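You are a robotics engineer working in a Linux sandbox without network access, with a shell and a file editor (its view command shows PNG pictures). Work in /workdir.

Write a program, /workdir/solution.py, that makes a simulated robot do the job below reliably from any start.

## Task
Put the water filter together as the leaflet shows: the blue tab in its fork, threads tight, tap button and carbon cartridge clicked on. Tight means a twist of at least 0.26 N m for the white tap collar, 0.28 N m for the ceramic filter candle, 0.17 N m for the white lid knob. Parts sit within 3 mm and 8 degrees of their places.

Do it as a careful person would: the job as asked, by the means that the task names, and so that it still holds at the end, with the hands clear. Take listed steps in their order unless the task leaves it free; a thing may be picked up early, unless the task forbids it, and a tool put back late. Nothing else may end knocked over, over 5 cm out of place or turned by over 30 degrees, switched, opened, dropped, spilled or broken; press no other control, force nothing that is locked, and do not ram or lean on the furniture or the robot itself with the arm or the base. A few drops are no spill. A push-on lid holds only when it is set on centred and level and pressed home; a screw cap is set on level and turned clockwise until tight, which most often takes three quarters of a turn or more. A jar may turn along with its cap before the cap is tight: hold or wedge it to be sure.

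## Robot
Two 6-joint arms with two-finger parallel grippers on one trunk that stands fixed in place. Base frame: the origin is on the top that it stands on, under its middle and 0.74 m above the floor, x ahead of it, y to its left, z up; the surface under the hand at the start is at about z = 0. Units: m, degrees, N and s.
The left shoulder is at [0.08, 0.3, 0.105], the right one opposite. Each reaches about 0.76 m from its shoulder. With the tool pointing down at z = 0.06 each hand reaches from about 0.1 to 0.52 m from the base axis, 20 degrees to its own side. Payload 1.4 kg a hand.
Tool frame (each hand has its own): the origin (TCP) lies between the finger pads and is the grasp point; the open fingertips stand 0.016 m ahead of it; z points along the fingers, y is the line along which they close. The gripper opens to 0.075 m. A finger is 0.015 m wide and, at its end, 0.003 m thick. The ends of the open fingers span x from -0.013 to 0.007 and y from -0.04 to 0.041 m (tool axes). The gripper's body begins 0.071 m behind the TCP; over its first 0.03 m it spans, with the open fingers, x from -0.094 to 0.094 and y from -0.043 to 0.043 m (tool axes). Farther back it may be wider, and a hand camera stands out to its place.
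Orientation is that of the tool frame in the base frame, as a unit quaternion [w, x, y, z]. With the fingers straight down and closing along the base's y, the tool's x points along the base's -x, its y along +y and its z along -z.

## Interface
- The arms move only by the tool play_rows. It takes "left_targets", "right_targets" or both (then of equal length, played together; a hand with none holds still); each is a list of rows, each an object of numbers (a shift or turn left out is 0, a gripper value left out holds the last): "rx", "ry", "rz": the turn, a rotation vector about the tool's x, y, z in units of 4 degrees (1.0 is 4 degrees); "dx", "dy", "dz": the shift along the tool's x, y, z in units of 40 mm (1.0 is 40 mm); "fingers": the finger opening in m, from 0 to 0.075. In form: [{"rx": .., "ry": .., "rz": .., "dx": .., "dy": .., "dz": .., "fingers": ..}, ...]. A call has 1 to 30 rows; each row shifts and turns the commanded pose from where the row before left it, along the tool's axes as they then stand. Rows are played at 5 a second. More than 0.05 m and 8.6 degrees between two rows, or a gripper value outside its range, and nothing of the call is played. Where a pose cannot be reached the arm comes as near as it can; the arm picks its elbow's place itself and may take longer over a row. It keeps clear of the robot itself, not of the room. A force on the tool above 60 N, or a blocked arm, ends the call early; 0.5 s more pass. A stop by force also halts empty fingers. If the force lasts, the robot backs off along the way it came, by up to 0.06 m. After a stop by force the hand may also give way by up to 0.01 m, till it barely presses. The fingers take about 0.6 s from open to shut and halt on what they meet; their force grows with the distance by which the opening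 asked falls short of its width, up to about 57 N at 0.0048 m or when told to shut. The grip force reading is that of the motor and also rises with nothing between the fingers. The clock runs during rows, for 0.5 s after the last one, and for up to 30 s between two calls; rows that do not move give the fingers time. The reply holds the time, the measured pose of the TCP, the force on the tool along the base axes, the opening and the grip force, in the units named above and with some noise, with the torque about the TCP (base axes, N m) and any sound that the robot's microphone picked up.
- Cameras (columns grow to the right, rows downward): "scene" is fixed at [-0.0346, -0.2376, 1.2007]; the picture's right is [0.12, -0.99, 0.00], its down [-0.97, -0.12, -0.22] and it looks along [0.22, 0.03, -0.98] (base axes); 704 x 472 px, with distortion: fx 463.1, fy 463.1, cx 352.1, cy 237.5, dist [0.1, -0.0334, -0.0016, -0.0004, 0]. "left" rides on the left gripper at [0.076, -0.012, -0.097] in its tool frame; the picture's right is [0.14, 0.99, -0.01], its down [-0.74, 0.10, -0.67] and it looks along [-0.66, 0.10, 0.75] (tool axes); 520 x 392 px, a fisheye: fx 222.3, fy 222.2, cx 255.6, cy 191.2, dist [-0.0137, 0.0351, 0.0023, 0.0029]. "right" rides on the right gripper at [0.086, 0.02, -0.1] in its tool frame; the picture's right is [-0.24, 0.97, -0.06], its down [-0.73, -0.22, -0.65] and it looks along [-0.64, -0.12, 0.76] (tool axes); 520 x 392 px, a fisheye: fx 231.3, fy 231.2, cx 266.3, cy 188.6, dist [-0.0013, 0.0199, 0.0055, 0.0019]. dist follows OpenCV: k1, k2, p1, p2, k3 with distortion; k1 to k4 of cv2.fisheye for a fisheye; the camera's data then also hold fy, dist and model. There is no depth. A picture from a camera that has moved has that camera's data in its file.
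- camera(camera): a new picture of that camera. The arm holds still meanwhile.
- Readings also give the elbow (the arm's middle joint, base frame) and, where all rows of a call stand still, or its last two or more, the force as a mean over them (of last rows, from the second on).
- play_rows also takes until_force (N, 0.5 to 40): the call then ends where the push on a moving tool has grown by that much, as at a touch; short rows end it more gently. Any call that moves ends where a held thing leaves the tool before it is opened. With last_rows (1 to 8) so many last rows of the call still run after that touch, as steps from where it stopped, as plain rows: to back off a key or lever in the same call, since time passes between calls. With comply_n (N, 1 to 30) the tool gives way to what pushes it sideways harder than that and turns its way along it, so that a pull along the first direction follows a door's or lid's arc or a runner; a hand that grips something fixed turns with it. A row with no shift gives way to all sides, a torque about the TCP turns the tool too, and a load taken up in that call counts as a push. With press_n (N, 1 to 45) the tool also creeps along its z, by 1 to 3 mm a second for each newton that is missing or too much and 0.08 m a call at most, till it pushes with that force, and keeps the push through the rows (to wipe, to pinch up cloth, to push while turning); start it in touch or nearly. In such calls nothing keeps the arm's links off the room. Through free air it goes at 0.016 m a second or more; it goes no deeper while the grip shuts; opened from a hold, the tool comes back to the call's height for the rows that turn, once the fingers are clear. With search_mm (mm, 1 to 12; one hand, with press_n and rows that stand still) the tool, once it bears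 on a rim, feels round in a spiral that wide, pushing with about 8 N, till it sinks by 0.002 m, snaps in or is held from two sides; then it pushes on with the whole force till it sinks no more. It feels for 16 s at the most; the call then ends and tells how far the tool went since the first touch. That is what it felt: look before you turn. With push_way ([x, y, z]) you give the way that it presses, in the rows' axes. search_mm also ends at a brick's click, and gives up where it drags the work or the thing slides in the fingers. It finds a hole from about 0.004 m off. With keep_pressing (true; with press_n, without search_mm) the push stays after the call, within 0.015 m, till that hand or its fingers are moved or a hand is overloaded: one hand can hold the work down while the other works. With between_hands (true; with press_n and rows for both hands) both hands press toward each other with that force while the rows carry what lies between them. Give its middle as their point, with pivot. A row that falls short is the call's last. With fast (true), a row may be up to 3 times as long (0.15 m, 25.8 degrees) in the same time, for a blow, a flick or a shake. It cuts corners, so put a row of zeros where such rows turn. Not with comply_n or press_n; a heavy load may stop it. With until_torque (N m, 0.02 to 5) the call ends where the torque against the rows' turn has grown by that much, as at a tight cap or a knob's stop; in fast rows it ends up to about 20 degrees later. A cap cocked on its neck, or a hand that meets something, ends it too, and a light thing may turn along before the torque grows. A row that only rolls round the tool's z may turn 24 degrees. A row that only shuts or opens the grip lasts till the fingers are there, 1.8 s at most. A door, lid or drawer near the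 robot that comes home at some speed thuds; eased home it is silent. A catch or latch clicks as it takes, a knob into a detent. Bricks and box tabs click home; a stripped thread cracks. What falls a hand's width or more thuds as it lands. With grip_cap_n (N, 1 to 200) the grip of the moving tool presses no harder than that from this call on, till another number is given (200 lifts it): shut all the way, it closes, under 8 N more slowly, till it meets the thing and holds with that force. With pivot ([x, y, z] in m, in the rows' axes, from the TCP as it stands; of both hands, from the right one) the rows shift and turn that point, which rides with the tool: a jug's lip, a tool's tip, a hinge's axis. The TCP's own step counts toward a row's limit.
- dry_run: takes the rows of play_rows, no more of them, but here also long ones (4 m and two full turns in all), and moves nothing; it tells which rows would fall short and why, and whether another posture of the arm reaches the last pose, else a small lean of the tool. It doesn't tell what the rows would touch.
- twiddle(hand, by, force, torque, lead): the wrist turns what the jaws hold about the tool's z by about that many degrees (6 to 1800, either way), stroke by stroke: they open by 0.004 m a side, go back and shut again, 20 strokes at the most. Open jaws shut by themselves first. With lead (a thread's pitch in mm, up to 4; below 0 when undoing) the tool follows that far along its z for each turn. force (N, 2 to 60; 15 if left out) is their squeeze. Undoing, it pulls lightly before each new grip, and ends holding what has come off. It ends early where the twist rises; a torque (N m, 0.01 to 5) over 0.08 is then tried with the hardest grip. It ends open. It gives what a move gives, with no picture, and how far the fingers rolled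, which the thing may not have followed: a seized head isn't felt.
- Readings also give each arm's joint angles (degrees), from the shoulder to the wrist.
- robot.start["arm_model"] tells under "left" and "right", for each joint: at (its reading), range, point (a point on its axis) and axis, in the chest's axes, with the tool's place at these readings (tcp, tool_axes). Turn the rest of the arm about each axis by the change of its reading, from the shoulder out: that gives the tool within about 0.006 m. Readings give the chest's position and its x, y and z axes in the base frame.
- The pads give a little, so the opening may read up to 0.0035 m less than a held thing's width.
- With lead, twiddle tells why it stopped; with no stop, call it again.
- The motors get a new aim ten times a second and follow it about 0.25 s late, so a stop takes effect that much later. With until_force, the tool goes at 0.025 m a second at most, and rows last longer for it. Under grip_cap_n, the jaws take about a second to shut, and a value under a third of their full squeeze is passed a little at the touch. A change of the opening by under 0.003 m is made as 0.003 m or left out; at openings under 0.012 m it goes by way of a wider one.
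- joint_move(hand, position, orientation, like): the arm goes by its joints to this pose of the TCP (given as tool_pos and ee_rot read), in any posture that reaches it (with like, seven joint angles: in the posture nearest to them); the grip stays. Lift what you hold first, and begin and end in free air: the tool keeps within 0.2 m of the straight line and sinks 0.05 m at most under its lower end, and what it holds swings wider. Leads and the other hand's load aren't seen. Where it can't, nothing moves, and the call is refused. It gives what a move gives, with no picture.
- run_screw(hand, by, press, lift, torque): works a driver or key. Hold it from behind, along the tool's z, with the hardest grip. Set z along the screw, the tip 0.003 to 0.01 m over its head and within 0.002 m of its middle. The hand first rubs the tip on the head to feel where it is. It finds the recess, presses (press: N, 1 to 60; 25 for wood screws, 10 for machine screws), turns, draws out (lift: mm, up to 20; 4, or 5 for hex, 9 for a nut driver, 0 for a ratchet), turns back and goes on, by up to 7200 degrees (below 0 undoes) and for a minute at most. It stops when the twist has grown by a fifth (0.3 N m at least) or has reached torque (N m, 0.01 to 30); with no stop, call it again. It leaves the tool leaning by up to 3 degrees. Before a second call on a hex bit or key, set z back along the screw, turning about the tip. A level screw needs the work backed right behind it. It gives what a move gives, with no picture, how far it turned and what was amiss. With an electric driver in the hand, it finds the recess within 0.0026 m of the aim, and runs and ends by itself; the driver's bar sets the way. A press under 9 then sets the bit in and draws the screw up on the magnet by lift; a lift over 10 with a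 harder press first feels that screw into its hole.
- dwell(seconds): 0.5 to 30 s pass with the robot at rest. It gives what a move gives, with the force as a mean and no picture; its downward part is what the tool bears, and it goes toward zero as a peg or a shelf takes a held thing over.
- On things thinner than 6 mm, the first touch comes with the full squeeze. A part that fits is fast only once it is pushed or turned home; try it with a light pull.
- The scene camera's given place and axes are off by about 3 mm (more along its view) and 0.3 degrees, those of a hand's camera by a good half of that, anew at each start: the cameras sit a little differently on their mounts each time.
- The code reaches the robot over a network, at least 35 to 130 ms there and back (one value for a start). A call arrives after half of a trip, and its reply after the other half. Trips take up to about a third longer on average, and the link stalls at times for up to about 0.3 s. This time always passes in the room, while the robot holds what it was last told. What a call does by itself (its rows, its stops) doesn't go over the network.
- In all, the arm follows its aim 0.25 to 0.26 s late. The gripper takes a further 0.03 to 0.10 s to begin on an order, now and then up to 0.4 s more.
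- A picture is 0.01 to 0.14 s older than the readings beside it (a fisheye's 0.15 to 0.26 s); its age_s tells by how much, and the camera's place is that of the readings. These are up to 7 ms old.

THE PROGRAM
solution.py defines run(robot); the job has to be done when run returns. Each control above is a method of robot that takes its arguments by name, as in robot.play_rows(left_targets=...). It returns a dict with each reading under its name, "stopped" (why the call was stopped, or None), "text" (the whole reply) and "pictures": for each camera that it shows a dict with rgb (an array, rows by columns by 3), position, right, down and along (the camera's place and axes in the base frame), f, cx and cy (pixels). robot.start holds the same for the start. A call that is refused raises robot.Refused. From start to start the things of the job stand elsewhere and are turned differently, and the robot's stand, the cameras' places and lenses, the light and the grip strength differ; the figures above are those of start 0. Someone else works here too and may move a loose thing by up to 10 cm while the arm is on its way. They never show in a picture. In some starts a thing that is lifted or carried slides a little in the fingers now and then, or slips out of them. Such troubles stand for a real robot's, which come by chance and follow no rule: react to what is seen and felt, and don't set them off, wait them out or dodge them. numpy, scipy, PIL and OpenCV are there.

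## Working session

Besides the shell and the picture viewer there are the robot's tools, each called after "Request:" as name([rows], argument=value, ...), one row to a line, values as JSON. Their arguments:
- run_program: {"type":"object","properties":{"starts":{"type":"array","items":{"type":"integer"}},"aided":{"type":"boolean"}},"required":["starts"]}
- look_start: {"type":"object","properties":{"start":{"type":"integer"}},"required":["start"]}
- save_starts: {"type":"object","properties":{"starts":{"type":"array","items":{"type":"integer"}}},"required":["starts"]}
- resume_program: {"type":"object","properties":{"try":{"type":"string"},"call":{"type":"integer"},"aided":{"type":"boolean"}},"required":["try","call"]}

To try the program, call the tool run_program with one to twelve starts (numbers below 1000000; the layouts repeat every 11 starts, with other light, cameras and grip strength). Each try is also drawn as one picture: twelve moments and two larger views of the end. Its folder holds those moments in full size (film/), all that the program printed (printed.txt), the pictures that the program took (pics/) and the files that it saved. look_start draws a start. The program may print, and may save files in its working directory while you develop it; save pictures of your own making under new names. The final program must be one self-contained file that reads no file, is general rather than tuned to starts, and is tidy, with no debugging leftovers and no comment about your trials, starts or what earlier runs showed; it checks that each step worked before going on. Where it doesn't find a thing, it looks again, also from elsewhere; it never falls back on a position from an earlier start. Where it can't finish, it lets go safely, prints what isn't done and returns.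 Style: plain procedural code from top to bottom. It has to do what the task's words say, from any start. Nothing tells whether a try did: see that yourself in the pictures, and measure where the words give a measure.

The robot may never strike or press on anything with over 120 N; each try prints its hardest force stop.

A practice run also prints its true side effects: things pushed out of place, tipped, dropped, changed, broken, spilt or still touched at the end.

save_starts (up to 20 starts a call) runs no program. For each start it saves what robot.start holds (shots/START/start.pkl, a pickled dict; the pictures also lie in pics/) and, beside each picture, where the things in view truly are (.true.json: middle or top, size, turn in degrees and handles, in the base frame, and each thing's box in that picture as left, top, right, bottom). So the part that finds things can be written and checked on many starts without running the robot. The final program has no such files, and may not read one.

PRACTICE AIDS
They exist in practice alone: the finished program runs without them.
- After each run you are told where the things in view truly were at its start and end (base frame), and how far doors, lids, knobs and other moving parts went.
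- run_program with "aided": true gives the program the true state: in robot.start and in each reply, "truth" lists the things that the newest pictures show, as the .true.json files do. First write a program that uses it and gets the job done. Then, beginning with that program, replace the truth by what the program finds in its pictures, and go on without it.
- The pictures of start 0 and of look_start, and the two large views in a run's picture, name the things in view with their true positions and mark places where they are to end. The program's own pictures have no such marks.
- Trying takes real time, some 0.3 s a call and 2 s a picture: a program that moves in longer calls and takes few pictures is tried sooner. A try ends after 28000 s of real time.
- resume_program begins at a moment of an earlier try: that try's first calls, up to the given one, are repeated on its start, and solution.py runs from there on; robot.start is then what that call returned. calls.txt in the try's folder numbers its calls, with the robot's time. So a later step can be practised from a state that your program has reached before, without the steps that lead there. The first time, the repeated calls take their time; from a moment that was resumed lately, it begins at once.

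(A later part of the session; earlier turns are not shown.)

View /tmp/v.jpg

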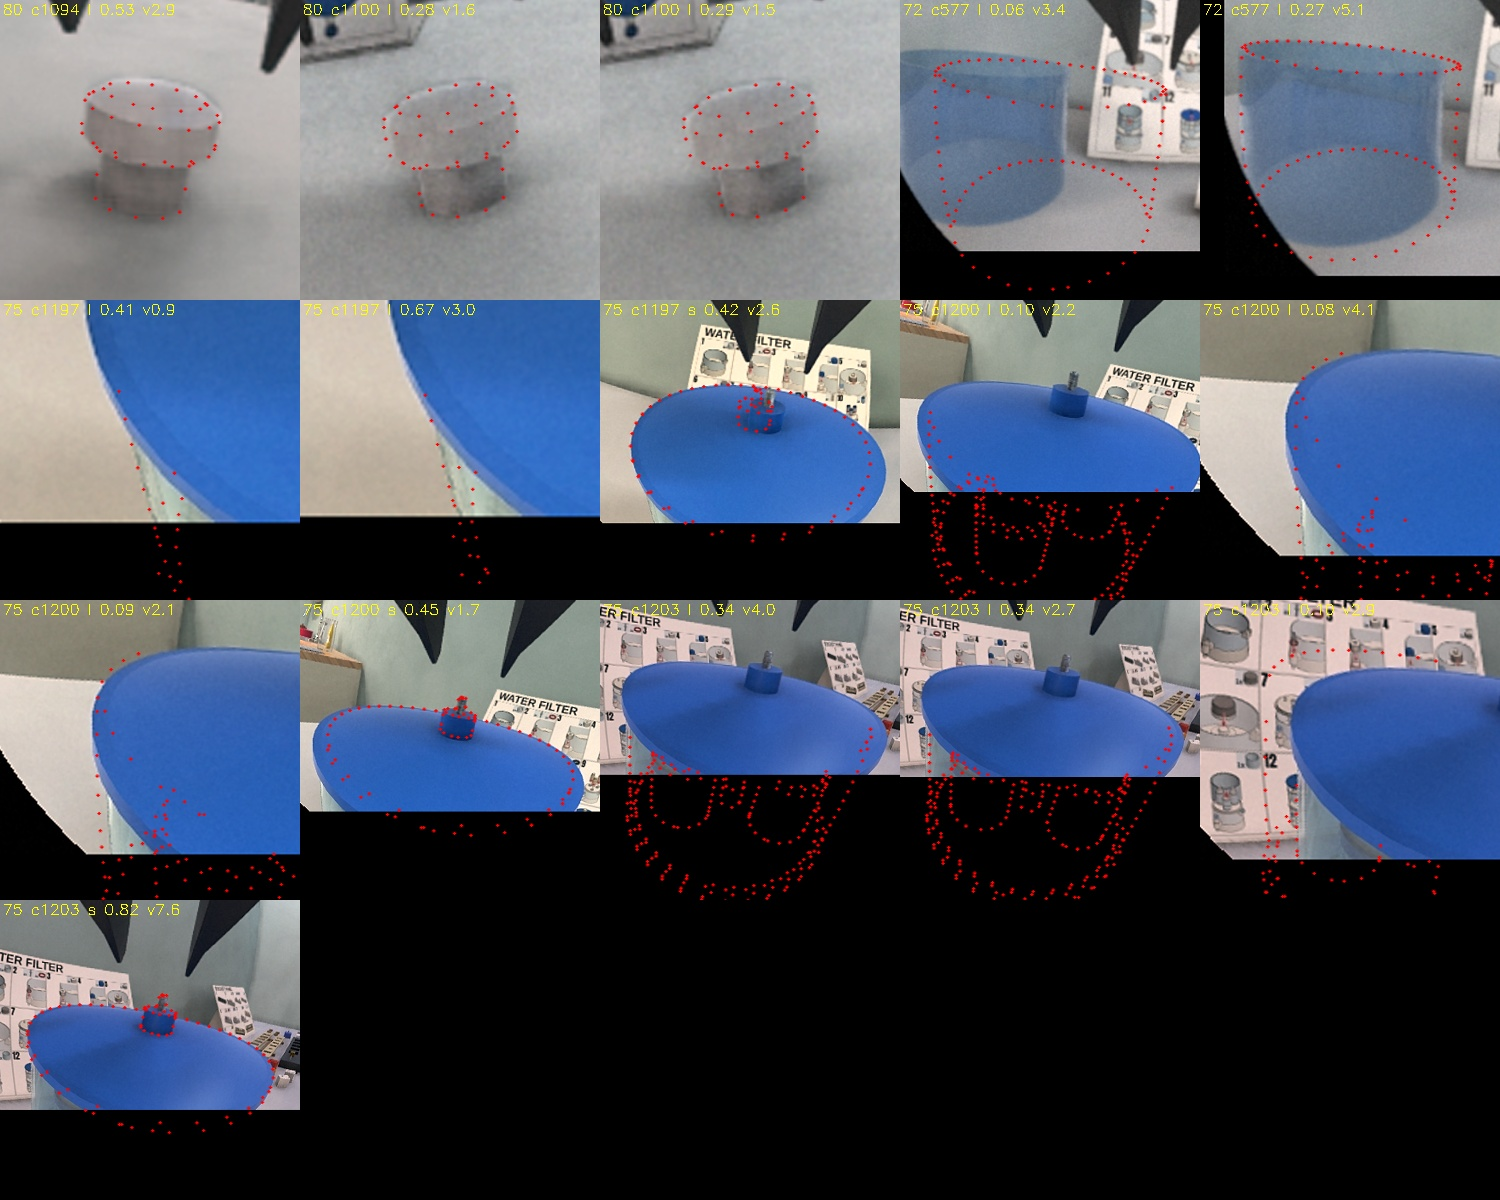

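```bash
cd /workdir && ls && wc -l src/*.py && cat dev/mk.sh && cat exp/full.py && ls old | tail -3
```

```text
__pycache__
dev
exp
old
pics
runs
shots
solution.py
src
start0
    92 src/a_geom.py
   124 src/b_bodies.py
   181 src/c_vision.py
    91 src/d_shapes.py
   120 src/e_arm.py
   265 src/f_motion.py
   160 src/g_look.py
   378 src/h_scene.py
   256 src/i_plan.py
    99 src/i_search.py
   185 src/j_hands.py
   384 src/k_build.py
    97 src/z_run.py
  2432 total
#!/bin/bash
cd /workdir && cat src/*.py dev/hooks.py "$1" > solution.py && python3 -m py_compile solution.py && echo built
def experiment(robot):
    import traceback
    begin(robot);failed=[]
    for i,(kind,stud) in enumerate(STEPS):
        if kind in('collar','button') and 'spindle' in failed or kind=='button' and 'collar' in failed or kind=='carbon' and 'mineral' in failed: continue
        try: steps(i,i+1)
        except Exception as e:
            failed.append(kind);P('FAILED',kind,repr(e))
            if not isinstance(e,Trouble): traceback.print_exc(file=sys.stdout)
            if kind in WIDE or len(failed)>3: break
            if any(a.load for a in cell.arms): recover(kind)
            else:
                for a in cell.arms: set_fingers(a,60);rise(a,50)
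            cell.loose=None;show_on_filter()
    P('END failed',failed)
    for arm in cell.arms: park(arm)
ATTEMPTS=5;DEV.more=False
v7
v8
v9
```

```bash
cd /workdir && cat src/g_look.py src/z_run.py
```

```text
# ---------------------------------------------------------------- looking with a hand's camera

LEAST, GOOD = 0.3, 0.5  # the agreement of a thing's edges at which it counts as seen, and as well seen


def take_up(view):
    """Places a hand's view where the filter now expects it, and makes it the one that the filter learns from."""
    forget(slice(view.arm.block.stop - 6, view.arm.block.stop), PLAY_DOUBT)
    view.pose = true_tool(view.arm, view.joints) @ view.arm.mount
    return view


def snap(arm):
    """A view from the hand's camera."""
    view = prepare(cell.robot.camera(camera=arm.name)["pictures"][arm.name])
    view.arm, view.joints = arm, joints_of(arm, view.pose @ inv(arm.bracket))
    return take_up(view)


def screen_for(view, thing):
    """What may hide the thing from the view: the hands, their loads and the other things."""
    arm, tool = view.arm, view.pose @ inv(view.arm.mount)
    screen = placed(gripper_shape(arm.opening), tool) + arm_shape(other(arm))
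    if arm.load and arm.load is not thing:
        screen += placed(arm.load.shape, tool @ arm.load.hold)
    return sum((placed(it.shape, it.pose) for it in standing() if it is not thing and norm((it.pose - tool)[:3, 3]) < 400), screen)


def watch(thing, doubt):
    """Makes a loose thing the one in view, its place known only to within doubt."""
    cell.watched = thing
    forget(THING, [doubt, doubt, doubt * (1.0 if lies(thing.pose) else 0.6)])


def corrected(thing, change):
    """The thing's pose after this change of the filter's state."""
    x, y, turn = change[BASE] if thing is cell.base else change[THING] * (thing is cell.watched)
    place = thing.pose[:3, 3]
    return (shift(*place + (x, y, change[TABLE])) @ spin("z", turn) @ shift(*-place) @ thing.pose
            @ grow(1 + change[SIZE] / 100))


def coloured(view, kind, pose, screen, share=0.7):
    """Whether the seal shows red at this pose, a washer black or the spindle grey; their edges alone are easily mistaken."""
    if kind not in ("seal", "washer", "spindle"):
        return True
    points = apply(pose, circle(6, 38, 24) if kind == "spindle" else circle(12.8, 4.6, 24))
    seen = ~hidden(screen, points, view.pose[:3, 3])
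    red, green, blue = sample(view.rgb, to_pixels(view, apply(inv(view.pose), points))[None])[0].T
    right = {"seal": red > 1.4 * np.maximum(green, blue), "washer": green < 0.4, "spindle": np.maximum(red, green) < 1.35 * blue + 0.05}
    return (seen & right[kind]).sum() > share * seen.sum()


def best_fit(view, thing, pose, spreads):
    """Fits the thing with wider and wider spreads, till one fits well. Gives the fit and its spread's number."""
    screen, best, most = screen_for(view, thing) + placed(thing.cover, pose), (None, None), 0.0
    least = LEAST - 0.07 * bool(thing.kind == "spindle" or thing is cell.base and view.arm.load)  # faint, or much hidden
    for number, spread in enumerate(spreads):
        found = fit(view, thing.face, pose, spread, screen)
        merit = found.score - 0.007 * found.values @ found.values - 0.07 * number
        if found.score > (LEAST + 0.05 * number if number else least) and merit > max(most, least - 0.1):
            if coloured(view, thing.kind, found.pose, screen, 0.25 if thing is view.arm.load and found.score > GOOD else 0.7):
                best, most = (found, number), merit
        if most > GOOD - 0.04:
            break
    return best


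def locate(view, thing):
    """Fits a thing that rests on the table, and lets the filter learn from it. Gives the fit, or None."""
    forget(LOOKS, np.array([20, 30, 30]) / thing.face[0]["high"][0])
    arm, before = view.arm, cell.errors.copy()

    def seen(camera, where):
        return grow(1 / size_of(where)) @ inv(camera) @ where

    def expected(errors):
        size, *leans = errors[LOOKS]
        where = corrected(thing, errors - before) @ nudge([0, 0, 0, *leans, 0]) @ grow(1 + size / 100)
        return seen(true_tool(arm, view.joints, errors) @ arm.mount, where)

    back, place = inv(expected(before)), BASE if thing is cell.base else THING
    slopes = slopes_of(lambda errors: offset_of(back @ expected(errors)), before)
    slacks = [np.array([1, 1, 0.5]) * slack for slack in ((0, 4, 14) if thing is cell.base else (0, 14))]
    spreads = [np.linalg.cholesky(slopes @ cell.doubt @ slopes.T + slopes[:, place] * slack ** 2 @ slopes[:, place].T)
               for slack in slacks]
    found, number = best_fit(view, thing, thing.pose, spreads)
    if not found:
        return None
    loosen(place, slacks[number])
    gain = cell.doubt @ slopes.T @ inv(spreads[number].T)
    measured = offset_of(back @ seen(view.pose, found.pose))
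    for _ in range(3):
        missing = measured - offset_of(back @ expected(cell.errors))
        cell.errors = cell.errors + gain @ np.linalg.solve(spreads[number], missing)
    cell.doubt = cell.doubt - gain @ (np.eye(6) - found.doubt) @ gain.T
    view.pose = true_tool(arm, view.joints) @ arm.mount
    change = cell.errors - before
    growth = grow(1 + change[SIZE] / 100)
    cell.size *= growth[0, 0]
    for it in cell.things:
        it.pose, it.hold, it.grasped = corrected(it, change), it.hold @ growth, it.grasped @ growth
    return found


def see_base(arm):
    """Takes a picture and finds the filter in it; that may fail if this hand has only just seen it. Gives the view."""
    view = snap(arm)
    if locate(view, cell.base):
        arm.saw_base = cell.reply["time_s"]
    elif cell.reply["time_s"] > arm.saw_base + 20:
        raise Lost("the filter's base is not where it was seen")
    return view


def check_hold(view):
    """Fits the hand's load and notes how it sits in the fingers; it may have slid since it was grasped."""
    arm, thing = view.arm, view.arm.load
    tool = view.pose @ inv(arm.mount)
    axes, grip = thing.grasped[:3, :3].T / size_of(thing.grasped), apply(inv(thing.grasped), (0, 0, 6))
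    ray = grip - apply(inv(thing.grasped), arm.mount[:3, 3])
    seeming = np.r_[ray * 0.25 / thing.face[0]["high"][0], 0, 0, 0]
    spreads = []
    for slide in (1.2, 4.2):
        turns = axes * (1.0, 2.1 * slide, 1.0)
        spreads.append(np.c_[np.block([[axes * (slide, 0.6, slide), np.cross(grip, np.radians(turns.T)).T],
                                       [np.zeros((3, 3)), turns]]), seeming])
    spec = PARTS[thing.kind]
    squash = np.diag([1, np.clip(arm.opening / (spec.width * cell.size - 0.5), 0.5, 1) ** spec.flat, 1, 1])  # rubber gives
    found, number = best_fit(view, thing, tool @ squash @ thing.grasped, spreads)
    if found:
        thing.hold = thing.grasped @ nudge(spreads[number][:, :6] @ found.values[:6])
        thing.grasped = thing.hold if number else thing.grasped
    return found


def new_thing(kind, pose):
    """shape: all its bodies; face: those that it is recognised by; cover: those that only hide the face;
    hold: its pose in the tool's axes while held."""
    cell.count += 1
    return SimpleNamespace(number=cell.count, kind=kind, shape=SHAPES[kind], face=SHAPES[kind], cover=[], pose=pose,
                           hold=np.eye(4), grasped=np.eye(4), stopovers=0, fast=False)


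def calibrate(arm):
    """Looks at the base from several sides, so that the filter knows the arm's errors there."""
    park(other(arm))
    for swing, tilt, back, side in ((0, 35, 50, 0), (30, 20, 70, 50), (-35, 45, 40, -50), (0, 50, 130, 0), (0, 25, 20, 0)):
        middle = cell.base.pose[:3, 3]
        heading = bearing(middle - arm.foot[:3, 3]) + swing * arm.side
        back += max(norm(middle - arm.foot[:3, 3]) - 520, 0)
        point = apply(shift(*middle) @ spin("z", heading), (-back, side * arm.side, 185))
        goals = np.array([tool_at(point, heading, tilt + more) for more in (0, 10, 20, 30)])
        good = merits(arm, goals, (0,), arm.opening, obstacles()) > 12
        if good.any():
            travel(arm, goals[good][0])
            see_base(arm)
    arm.calibrated = True


# ---------------------------------------------------------------- the job

ATTEMPTS = 8
STEPS = [(kind, stud) for kind in PARTS if kind in MARKS for stud in range(MARKS[kind][0])]


def begin(robot):
    set_up(robot)
    cell.clutter = [box((-100, 900), (-1200, 1200), (-10, 130)), box((600, 900), (-1200, 1200), (0, 400))]
    for arm in cell.arms:
        rise(arm, 50)
    survey()
    if not cell.base:
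        raise Trouble("the filter's base is not to be seen")
    cell.table_top = table_top()
    cell.studs = sorted(STUDS, key=lambda stud: -sum(norm(apply(cell.base.pose, (*stud, 0)) - arm.foot[:3, 3]) for arm in cell.arms))


def put_aside(arm):
    """Sets the load down on the bare table."""
    thing = arm.load
    turns = np.zeros(1) if lies(thing.pose) or thing.kind == "deck" else TURNS
    for pose in free_places(thing):
        merit = merits(arm, pose @ spin("z", turns) @ inv(thing.hold), (0, HOVER), arm.opening + 13, obstacles())
        if merit.max() > 8:
            return set_down(arm, pose, turns[merit.argmax()])
    raise Trouble(f"there is no room to set the {thing.kind} down")


def lift_hands():
    """Opens the hands that hold nothing, and lifts both clear."""
    for arm in cell.arms:
        if not holds(arm):
            set_fingers(arm, arm.opening + 13, 3)
        rise(arm, min(130 if arm.load else 60, max(340 - true_tool(arm)[2, 3], 30)))


def find_again(kinds):
    """Looks over the table, and searches for a part of each of these kinds if one is missing."""
    scene = survey()
    for kind in kinds:
        if cell.base and missing(kind):
            search(kind, scene)
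            cell.mistaken, cell.toppled = [], cell.toppled - {kind}


def recover(kind):
    """After a mishap: lifts the hands clear, finds what has gone astray and sets down what a hand still holds."""
    lift_hands()
    find_again([kind] * (not cell.loose))
    for arm in cell.arms:
        if arm.load:
            put_aside(arm)


def do_step(kind, stud):
    """Fits one part, with some more tries if anything goes wrong."""
    seat = seat_of(kind, stud)
    for attempt in range(ATTEMPTS):
        try:
            if attempt:
                recover(kind)
            if not cell.base:
                raise Lost("the filter's base is not to be seen")
            if cell.loose and inspect(kind, seat) is None:
                find_again([kind])
                cell.loose = cell.loose if missing(kind) else None
            show_on_filter(cell.loose and kind, seat)
            return fasten(kind, seat, None if cell.loose else place(kind, seat))
        except Trouble as trouble:
            print(f"{kind}: {trouble}")
    raise Trouble(f"the {kind} could not be fitted")


def finish():
    """Sets down what a hand still holds and takes both hands away."""
    lift_hands()
    for arm in cell.arms:
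        if arm.load:
            put_aside(arm)
        park(arm)


def run(robot):
    try:
        begin(robot)
        for kind, stud in STEPS:
            do_step(kind, stud)
        print("The filter is put together.")
    except Trouble as trouble:
        print(f"Stopped: {trouble}. Not done:", ", ".join(kind for kind, _ in STEPS[len(cell.fitted):]))
    try:
        finish()
    except Trouble as trouble:
        print(f"The hands stay where they are: {trouble}")
```

```bash
cd /workdir && cat src/j_hands.py src/i_search.py
```

```text
# ---------------------------------------------------------------- picking up and setting down

STIFFNESS = np.radians([350, 350, 350, 15, 15, 12]) * 1000  # of the joints, in N mm a degree


def push_way(arm, way=-UP):
    """This direction of the room in the axes of the arm's rows."""
    here, there = links(arm, joints_for(arm, np.array([shift(*way * step) @ true_tool(arm) for step in (0, 10)])))[3]
    step = (inv(here) @ there)[:3, 3]
    return (step / norm(step)).tolist()


def press(arm, force, rows):
    """Goes down till the hand pushes with this light force. Gives how far it sank."""
    before = true_tool(arm)[2, 3]
    play(arm, [row()] * rows, press_n=force, push_way=push_way(arm))
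    return before - true_tool(arm)[2, 3]


def strain(arm, joints, point, force):
    """By how much the soft joints give at these readings, when the hand pushes on the point with this force."""
    held = apply(inv(true_tool(arm, joints)), point)
    return np.degrees(force @ slopes_of(lambda q: apply(true_tool(arm, q), held), joints)) / STIFFNESS


def bear(arm, point, force, turns, way=-UP, **options):
    """Pushes squarely on the point while the hand swings round it through these turns; the push stays on.
    The joints are sent on by as much as they give. Tells whether a torque ended the swing."""
    joints = joints_for(arm, shift(*point) @ spin("z", np.array(turns, float)) @ shift(*-point) @ true_tool(arm))
    strained = np.clip([q + strain(arm, q, point, force * way / norm(way)) for q in joints], LOW, HIGH)
    stopped = play(arm, rows_through(arm, strained), press_n=force - 2.5, push_way=push_way(arm, way), **options)
    arm.strain = 0.0 if stopped else strained[-1] - joints[-1]
    return stopped


def lower(arm, goal, force=4):
    """Lets the hand down gently to the goal's height, or till it rests. Gives how far above the goal it ends."""
    for _ in range(6):
        left = true_tool(arm)[2, 3] - goal[2, 3]
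        rows = int(np.clip(left / 2 + 3, 4, 30))
        sunk = press(arm, force, rows)
        if left - sunk < 0.5 or sunk < 0.2 * rows:
            break
    return true_tool(arm)[2, 3] - goal[2, 3]


def grip(arm, kind, slanting=False):
    spec = PARTS[kind]
    least, most = spec.width * cell.size + np.array([-19 if spec.flat else -7, 22 if slanting else 4])
    set_fingers(arm, 0, 4, grip_cap_n=spec.squeeze)
    if spec.flat and arm.opening > most:  # the fingertips stick on the table
        play(arm, [row(np.array(push_way(arm, UP)) * 0.4)] * 2 + [row()] * 8)
    if not least < arm.opening < most:
        raise Trouble(f"the fingers missed the {kind}: they stand {arm.opening:.0f} mm apart")


def go_above(thing, plan):
    """Takes the hand above its grasp, by eye. Tells whether the plan still holds there."""
    arm, planned = plan.arm, thing.pose

    def above(height):
        return shift(z=height) @ grasp_of(thing.kind, thing.pose, plan.pick, plan.tilt, plan.way)

    park(other(arm))
    travel(arm, above(HOVER), open_width(thing.kind, plan.way))
    watch(thing, 8)
    for count in range(4):
        view, cell.last_seen = snap(arm), place_of(thing.kind, thing.pose)
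        found = locate(view, thing)
        rival = not count and thing.kind in LEANS and examine(view, thing, place_of(thing.kind, thing.pose), 5 if found else 15)
        if rival and rival.score > max(GOOD - 0.05, found.score + 0.08 if found else 0):  # it rests another way
            thing.pose = rival.pose
            return False
        if not found or within_filter(thing.kind, thing.pose):
            cell.things.remove(thing)
            cell.mistaken.append(thing)
            raise Lost(f"the {thing.kind} is not where it was seen")
        off = offset_of(inv(planned) @ thing.pose)
        margin = joint_margin(joints_for(arm, np.array([above(0), above(HOVER)]))).min()
        if norm(off[:3]) > (16 if plan.merit > 20 else 6) or norm(off[3:]) > 8 or margin < 0:
            return False
        if norm(true_tool(arm)[:2, 3] - above(0)[:2, 3]) < 4:
            break
        move(arm, above(HOVER * 0.8))
    return not barred(arm, joints_for(arm, line(true_tool(arm), above(0), 15.0)))


def take(thing, plan):
    """Goes down on the thing from above it, grips it and lifts it. For a flat thing, the fingers feel for the table."""
    arm, spec = plan.arm, PARTS[thing.kind]
    aim = grasp = grasp_of(thing.kind, thing.pose, plan.pick, plan.tilt, plan.way)
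    if spec.flat and thing is not cell.loose:
        move(arm, shift(z=4) @ grasp, 8.0)
        aim = shift(z=lower(arm, shift(z=-6) @ grasp, 3) - 6) @ grasp
        if norm((true_tool(arm) - aim)[:3, 3]) > 1.2:
            hop(arm, aim)
    else:
        move(arm, grasp, 8.0)
        settle(arm, grasp @ shift(z=2 * spec.flat), 0.8)
    off = offset_of(inv(true_tool(arm)) @ aim)
    thing.hold = nudge(off * (1, 0, 1, 0, 1, 0)) @ inv(grasp) @ thing.pose @ spin("z", plan.pick)
    thing.grasped = thing.hold = thing.hold @ spin("z", -plan.pick * (thing.kind == "deck"))
    grip(arm, thing.kind, plan.way % 180)
    arm.load = thing
    rise(arm, HOVER)
    if not holds(arm):
        if spec.aside:  # it may still hang by its very edge
            lower(arm, shift(z=8) @ grasp, 3)
        raise Lost(f"the {thing.kind} did not come along")


def holds(arm):
    """Whether the hand still has its load. A thin wall is not felt between the fingers, so it has to show."""
    spec = arm.load and PARTS[arm.load.kind]
    if spec and not (check_hold(snap(arm)) if spec.aside else arm.opening > 0.3 * spec.width):
        lose(arm.load)
    return bool(arm.load)


def let_go(arm):
    squashed = arm.load and PARTS[arm.load.kind].flat
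    set_fingers(arm, (PARTS[arm.load.kind].width * cell.size if squashed else arm.opening) + 13, 3)
    arm.load = None
    rise(arm, HOVER)


def set_down(arm, pose, turn):
    """Sets the load down on the table at this pose, with the hand at this turn round it."""
    thing = arm.load
    for _ in range(2):
        goal = pose @ spin("z", turn * (thing.kind != "deck")) @ inv(thing.hold)
        travel(arm, shift(z=25) @ goal)
        before = thing.hold
        check_hold(snap(arm))
        if norm(offset_of(inv(before) @ thing.hold)) < 4:
            break
    if lower(arm, shift(z=-16) @ goal) < 1:
        cell.bare &= norm((MAP - pose[:3, 3])[..., :2]) > 80
        raise Trouble(f"there is no table under the {thing.kind}")
    thing.pose, thing.stopovers = pose, thing.stopovers + 1
    let_go(arm)
    view = snap(arm)
    if lies(pose) and (found := examine(view, thing, place_of(thing.kind, pose), 10)) and found.score > LEAST:
        thing.pose = found.pose
    watch(thing, 3)
    locate(view, thing)


def drag(thing):
    """Drags a part out of a corner, if the fingertips get there."""
    cell.last_seen, cell.mistaken = place_of(thing.kind, thing.pose), cell.mistaken + [thing]
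    if not (plan := best_drag(thing)):
        return
    arm, hand, way = plan
    park(other(arm))
    travel(arm, shift(*place_of(thing.kind, thing.pose) + 20 * UP) @ hand, 0)
    watch(thing, 5)
    if locate(snap(arm), thing):
        start = shift(*place_of(thing.kind, thing.pose)) @ hand
        settle(arm, shift(z=12) @ start, 1)
        lower(arm, shift(z=-6) @ start, 2)
        path = joints_for(arm, line(true_tool(arm), shift(*way) @ true_tool(arm), 3.0))
        play(arm, rows_through(arm, path), press_n=2, push_way=push_way(arm))
        rise(arm, HOVER)


def fetch(kind, goal):
    """Picks up a part of this kind so that it can be put at the goal, by way of a stopover if need be."""
    for _ in range(12):
        if not any(thing.kind == kind for thing in cell.things):
            raise Lost(f"no {kind} is to be seen")
        thing, plan, stopover = next_carry(kind, goal)
        if not plan:
            drag(thing)
            raise Lost(f"the {lose(thing)} lay where no hand could grip it")
        if stopover is None and not plan.arm.calibrated:
            calibrate(plan.arm)
        if go_above(thing, plan):
            take(thing, plan)
            if stopover is None:
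                return plan
            set_down(plan.arm, stopover, plan.put)
    raise Trouble(f"the {kind} cannot be picked up")


# ---------------------------------------------------------------- searching for a part that has gone astray

def grounded(places):
    """The places at the height where a thing would come to rest: on the table or on a wide part."""
    heights = np.full(places.shape[:-1], cell.errors[TABLE])
    for body in sum((placed(thing.shape, thing.pose) for thing in standing()), []):
        if "corners" in body and body["high"][0] > 60 and not body["clear"]:
            size, top = size_of(body["pose"]), body["corners"][:body["corners"][:, 0].argmax() + 1]
            radii = norm(places[..., :2] - body["pose"][:2, 3]) / size
            level = body["pose"][2, 3] + size * np.interp(np.maximum(radii, 35), top[:, 0], top[:, 1])
            heights = np.where(radii < 82, np.maximum(heights, level), heights)
    return places * (1, 1, 0) + heights[..., None] * UP


def novelty(view):
    """For each pixel of a scene view, how much it speaks for a stray part: most where something new shows,
    less where the first view was hidden, little where this one is."""
    first = cell.first_view
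    small = sum((placed(thing.shape, thing.pose) for thing in standing() if thing.shape[0]["high"][0] < 60), [])
    vacated = ndimage.binary_dilation(view.valid > first.valid, iterations=3)
    comparable = (view.unhidden & first.unhidden > 0) & (view.valid == first.valid) & ~vacated
    new = changed(view) & comparable & ~silhouette(view, placed(cell.built[:1] + cell.built[2:], cell.base.pose))
    cases = [silhouette(view, small), new & ndimage.binary_dilation(view.busy, iterations=2), view.busy & vacated & (view.valid > 0),
             new | view.busy | (view.valid == 0)]
    return np.select(cases, np.float32([0, 1, 0.6, 0.1]))


def likely_places(view, signs):
    """The places where a stray part may be; first those with the most signs of it, and near the last part seen."""
    places = grounded(MAP[::2, ::2].reshape(-1, 3))
    pixels = to_pixels(view, apply(inv(view.pose), places + 6 * UP)).reshape(-1, len(MAP[0, ::2]), 2)
    chance = sample(ndimage.gaussian_filter(signs, 4), pixels).ravel()
    able = (chance > 0.05) & (distances(STAND + cell.clutter[1:], places + 6 * UP) > 5) & (places[:, 0] > 0)
    merit = np.where(able, 900 * np.minimum(chance, 0.4 + 0.3 * chance) - norm(places - cell.last_seen), -np.inf)
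    found = []
    while merit.max() > -np.inf and len(found) < 70:
        found.append(places[merit.argmax()])
        merit[norm(places - found[-1]) < 40] = -np.inf
    return np.array(found)


def look_at(place):
    """A view of the place from the hand that gets a good one, or None."""
    tools = np.concatenate([tool_at(place, TURNS[::2], tilt) @ shift(z=-back) for tilt in (-20, 0, 20, 40) for back in (70, 130, 220)])
    around, found = obstacles(), []
    for arm in cell.arms:
        cameras = (tools @ arm.mount)[:, :3, 3]
        merit = merits(arm, tools, (0,), 75, around, place) - 0.04 * norm((cameras - place) * (2, 2, 1)) - 100 * bool(arm.load)
        found.append((merit.max(), arm, tools[merit.argmax()]))
    merit, arm, tool = max(found, key=lambda each: each[0])
    with suppress(Trouble):
        if merit > -10:
            park(other(arm))
            travel(arm, tool, 75)
            return snap(arm)


def examine(view, thing, place, doubt):
    """The best fit of the thing near the place, whichever way it rests there; or None.
    A fit counts less if it lies far off or is mostly hidden."""
    screen, fits = screen_for(view, thing), []
    for angle in LEANS.get(thing.kind, (0,)):
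        turnable = angle % 180 or thing.kind == "deck"
        for turn in range(0, 360, 20 if turnable else 360):
            pose = resting(thing.kind, place, turn, angle)
            slopes = slopes_of(lambda v: offset_of(inv(pose) @ resting(thing.kind, place + (*v[:2], 0), turn + v[2], angle)), np.zeros(3))
            found = fit(view, thing.shape, pose, slopes * (doubt, doubt, 7 if turnable else 0.01), screen)
            showing, whole = (len(visible_edges(view, thing.shape, found.pose, before)[0]) for before in (screen, []))
            found.score = found.score * min(2 * showing / whole, 1) - 0.007 * found.values @ found.values
            fits += [found] if coloured(view, thing.kind, found.pose, screen) else []
    return max(fits, key=lambda found: found.score, default=None)


def search(kind, scene):
    """Looks for a part of this kind with the hands' cameras, at the places that the scene view leaves in doubt."""
    thing, signs, most = new_thing(kind, None), novelty(scene), LEAST + 0.08
    places = likely_places(scene, signs)

    def merit(found):
        if not (found and apart(kind, found.pose)):
            return 0
        return found.score + 0.2 * sample(signs, to_pixels(scene, apply(inv(scene.pose) @ found.pose, skin(thing.shape)))[None]).mean()

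    for _ in range(12):
        if most > GOOD or not len(places):
            break
        view, near = look_at(places[0]), norm(places - places[0]) < 75
        for place in places[near] if view else ():
            if most < GOOD and merit(found := examine(view, thing, place, 11)) > most - 0.05:
                place = grounded(place_of(kind, found.pose))
                if merit(found := (nearer := look_at(place)) and examine(nearer, thing, place, 5)) > most:
                    thing.pose, most = found.pose, merit(found)
        places = places[~near]
    if thing.pose is not None:
        cell.things.append(thing)
        under = distances(placed(thing.shape, thing.pose), MAP + place_of(kind, thing.pose) * UP + 3 * UP) < 14
        cell.clutter[0] = heap((cell.clutter[0]["map"] == 0) & ~under, 45)
```

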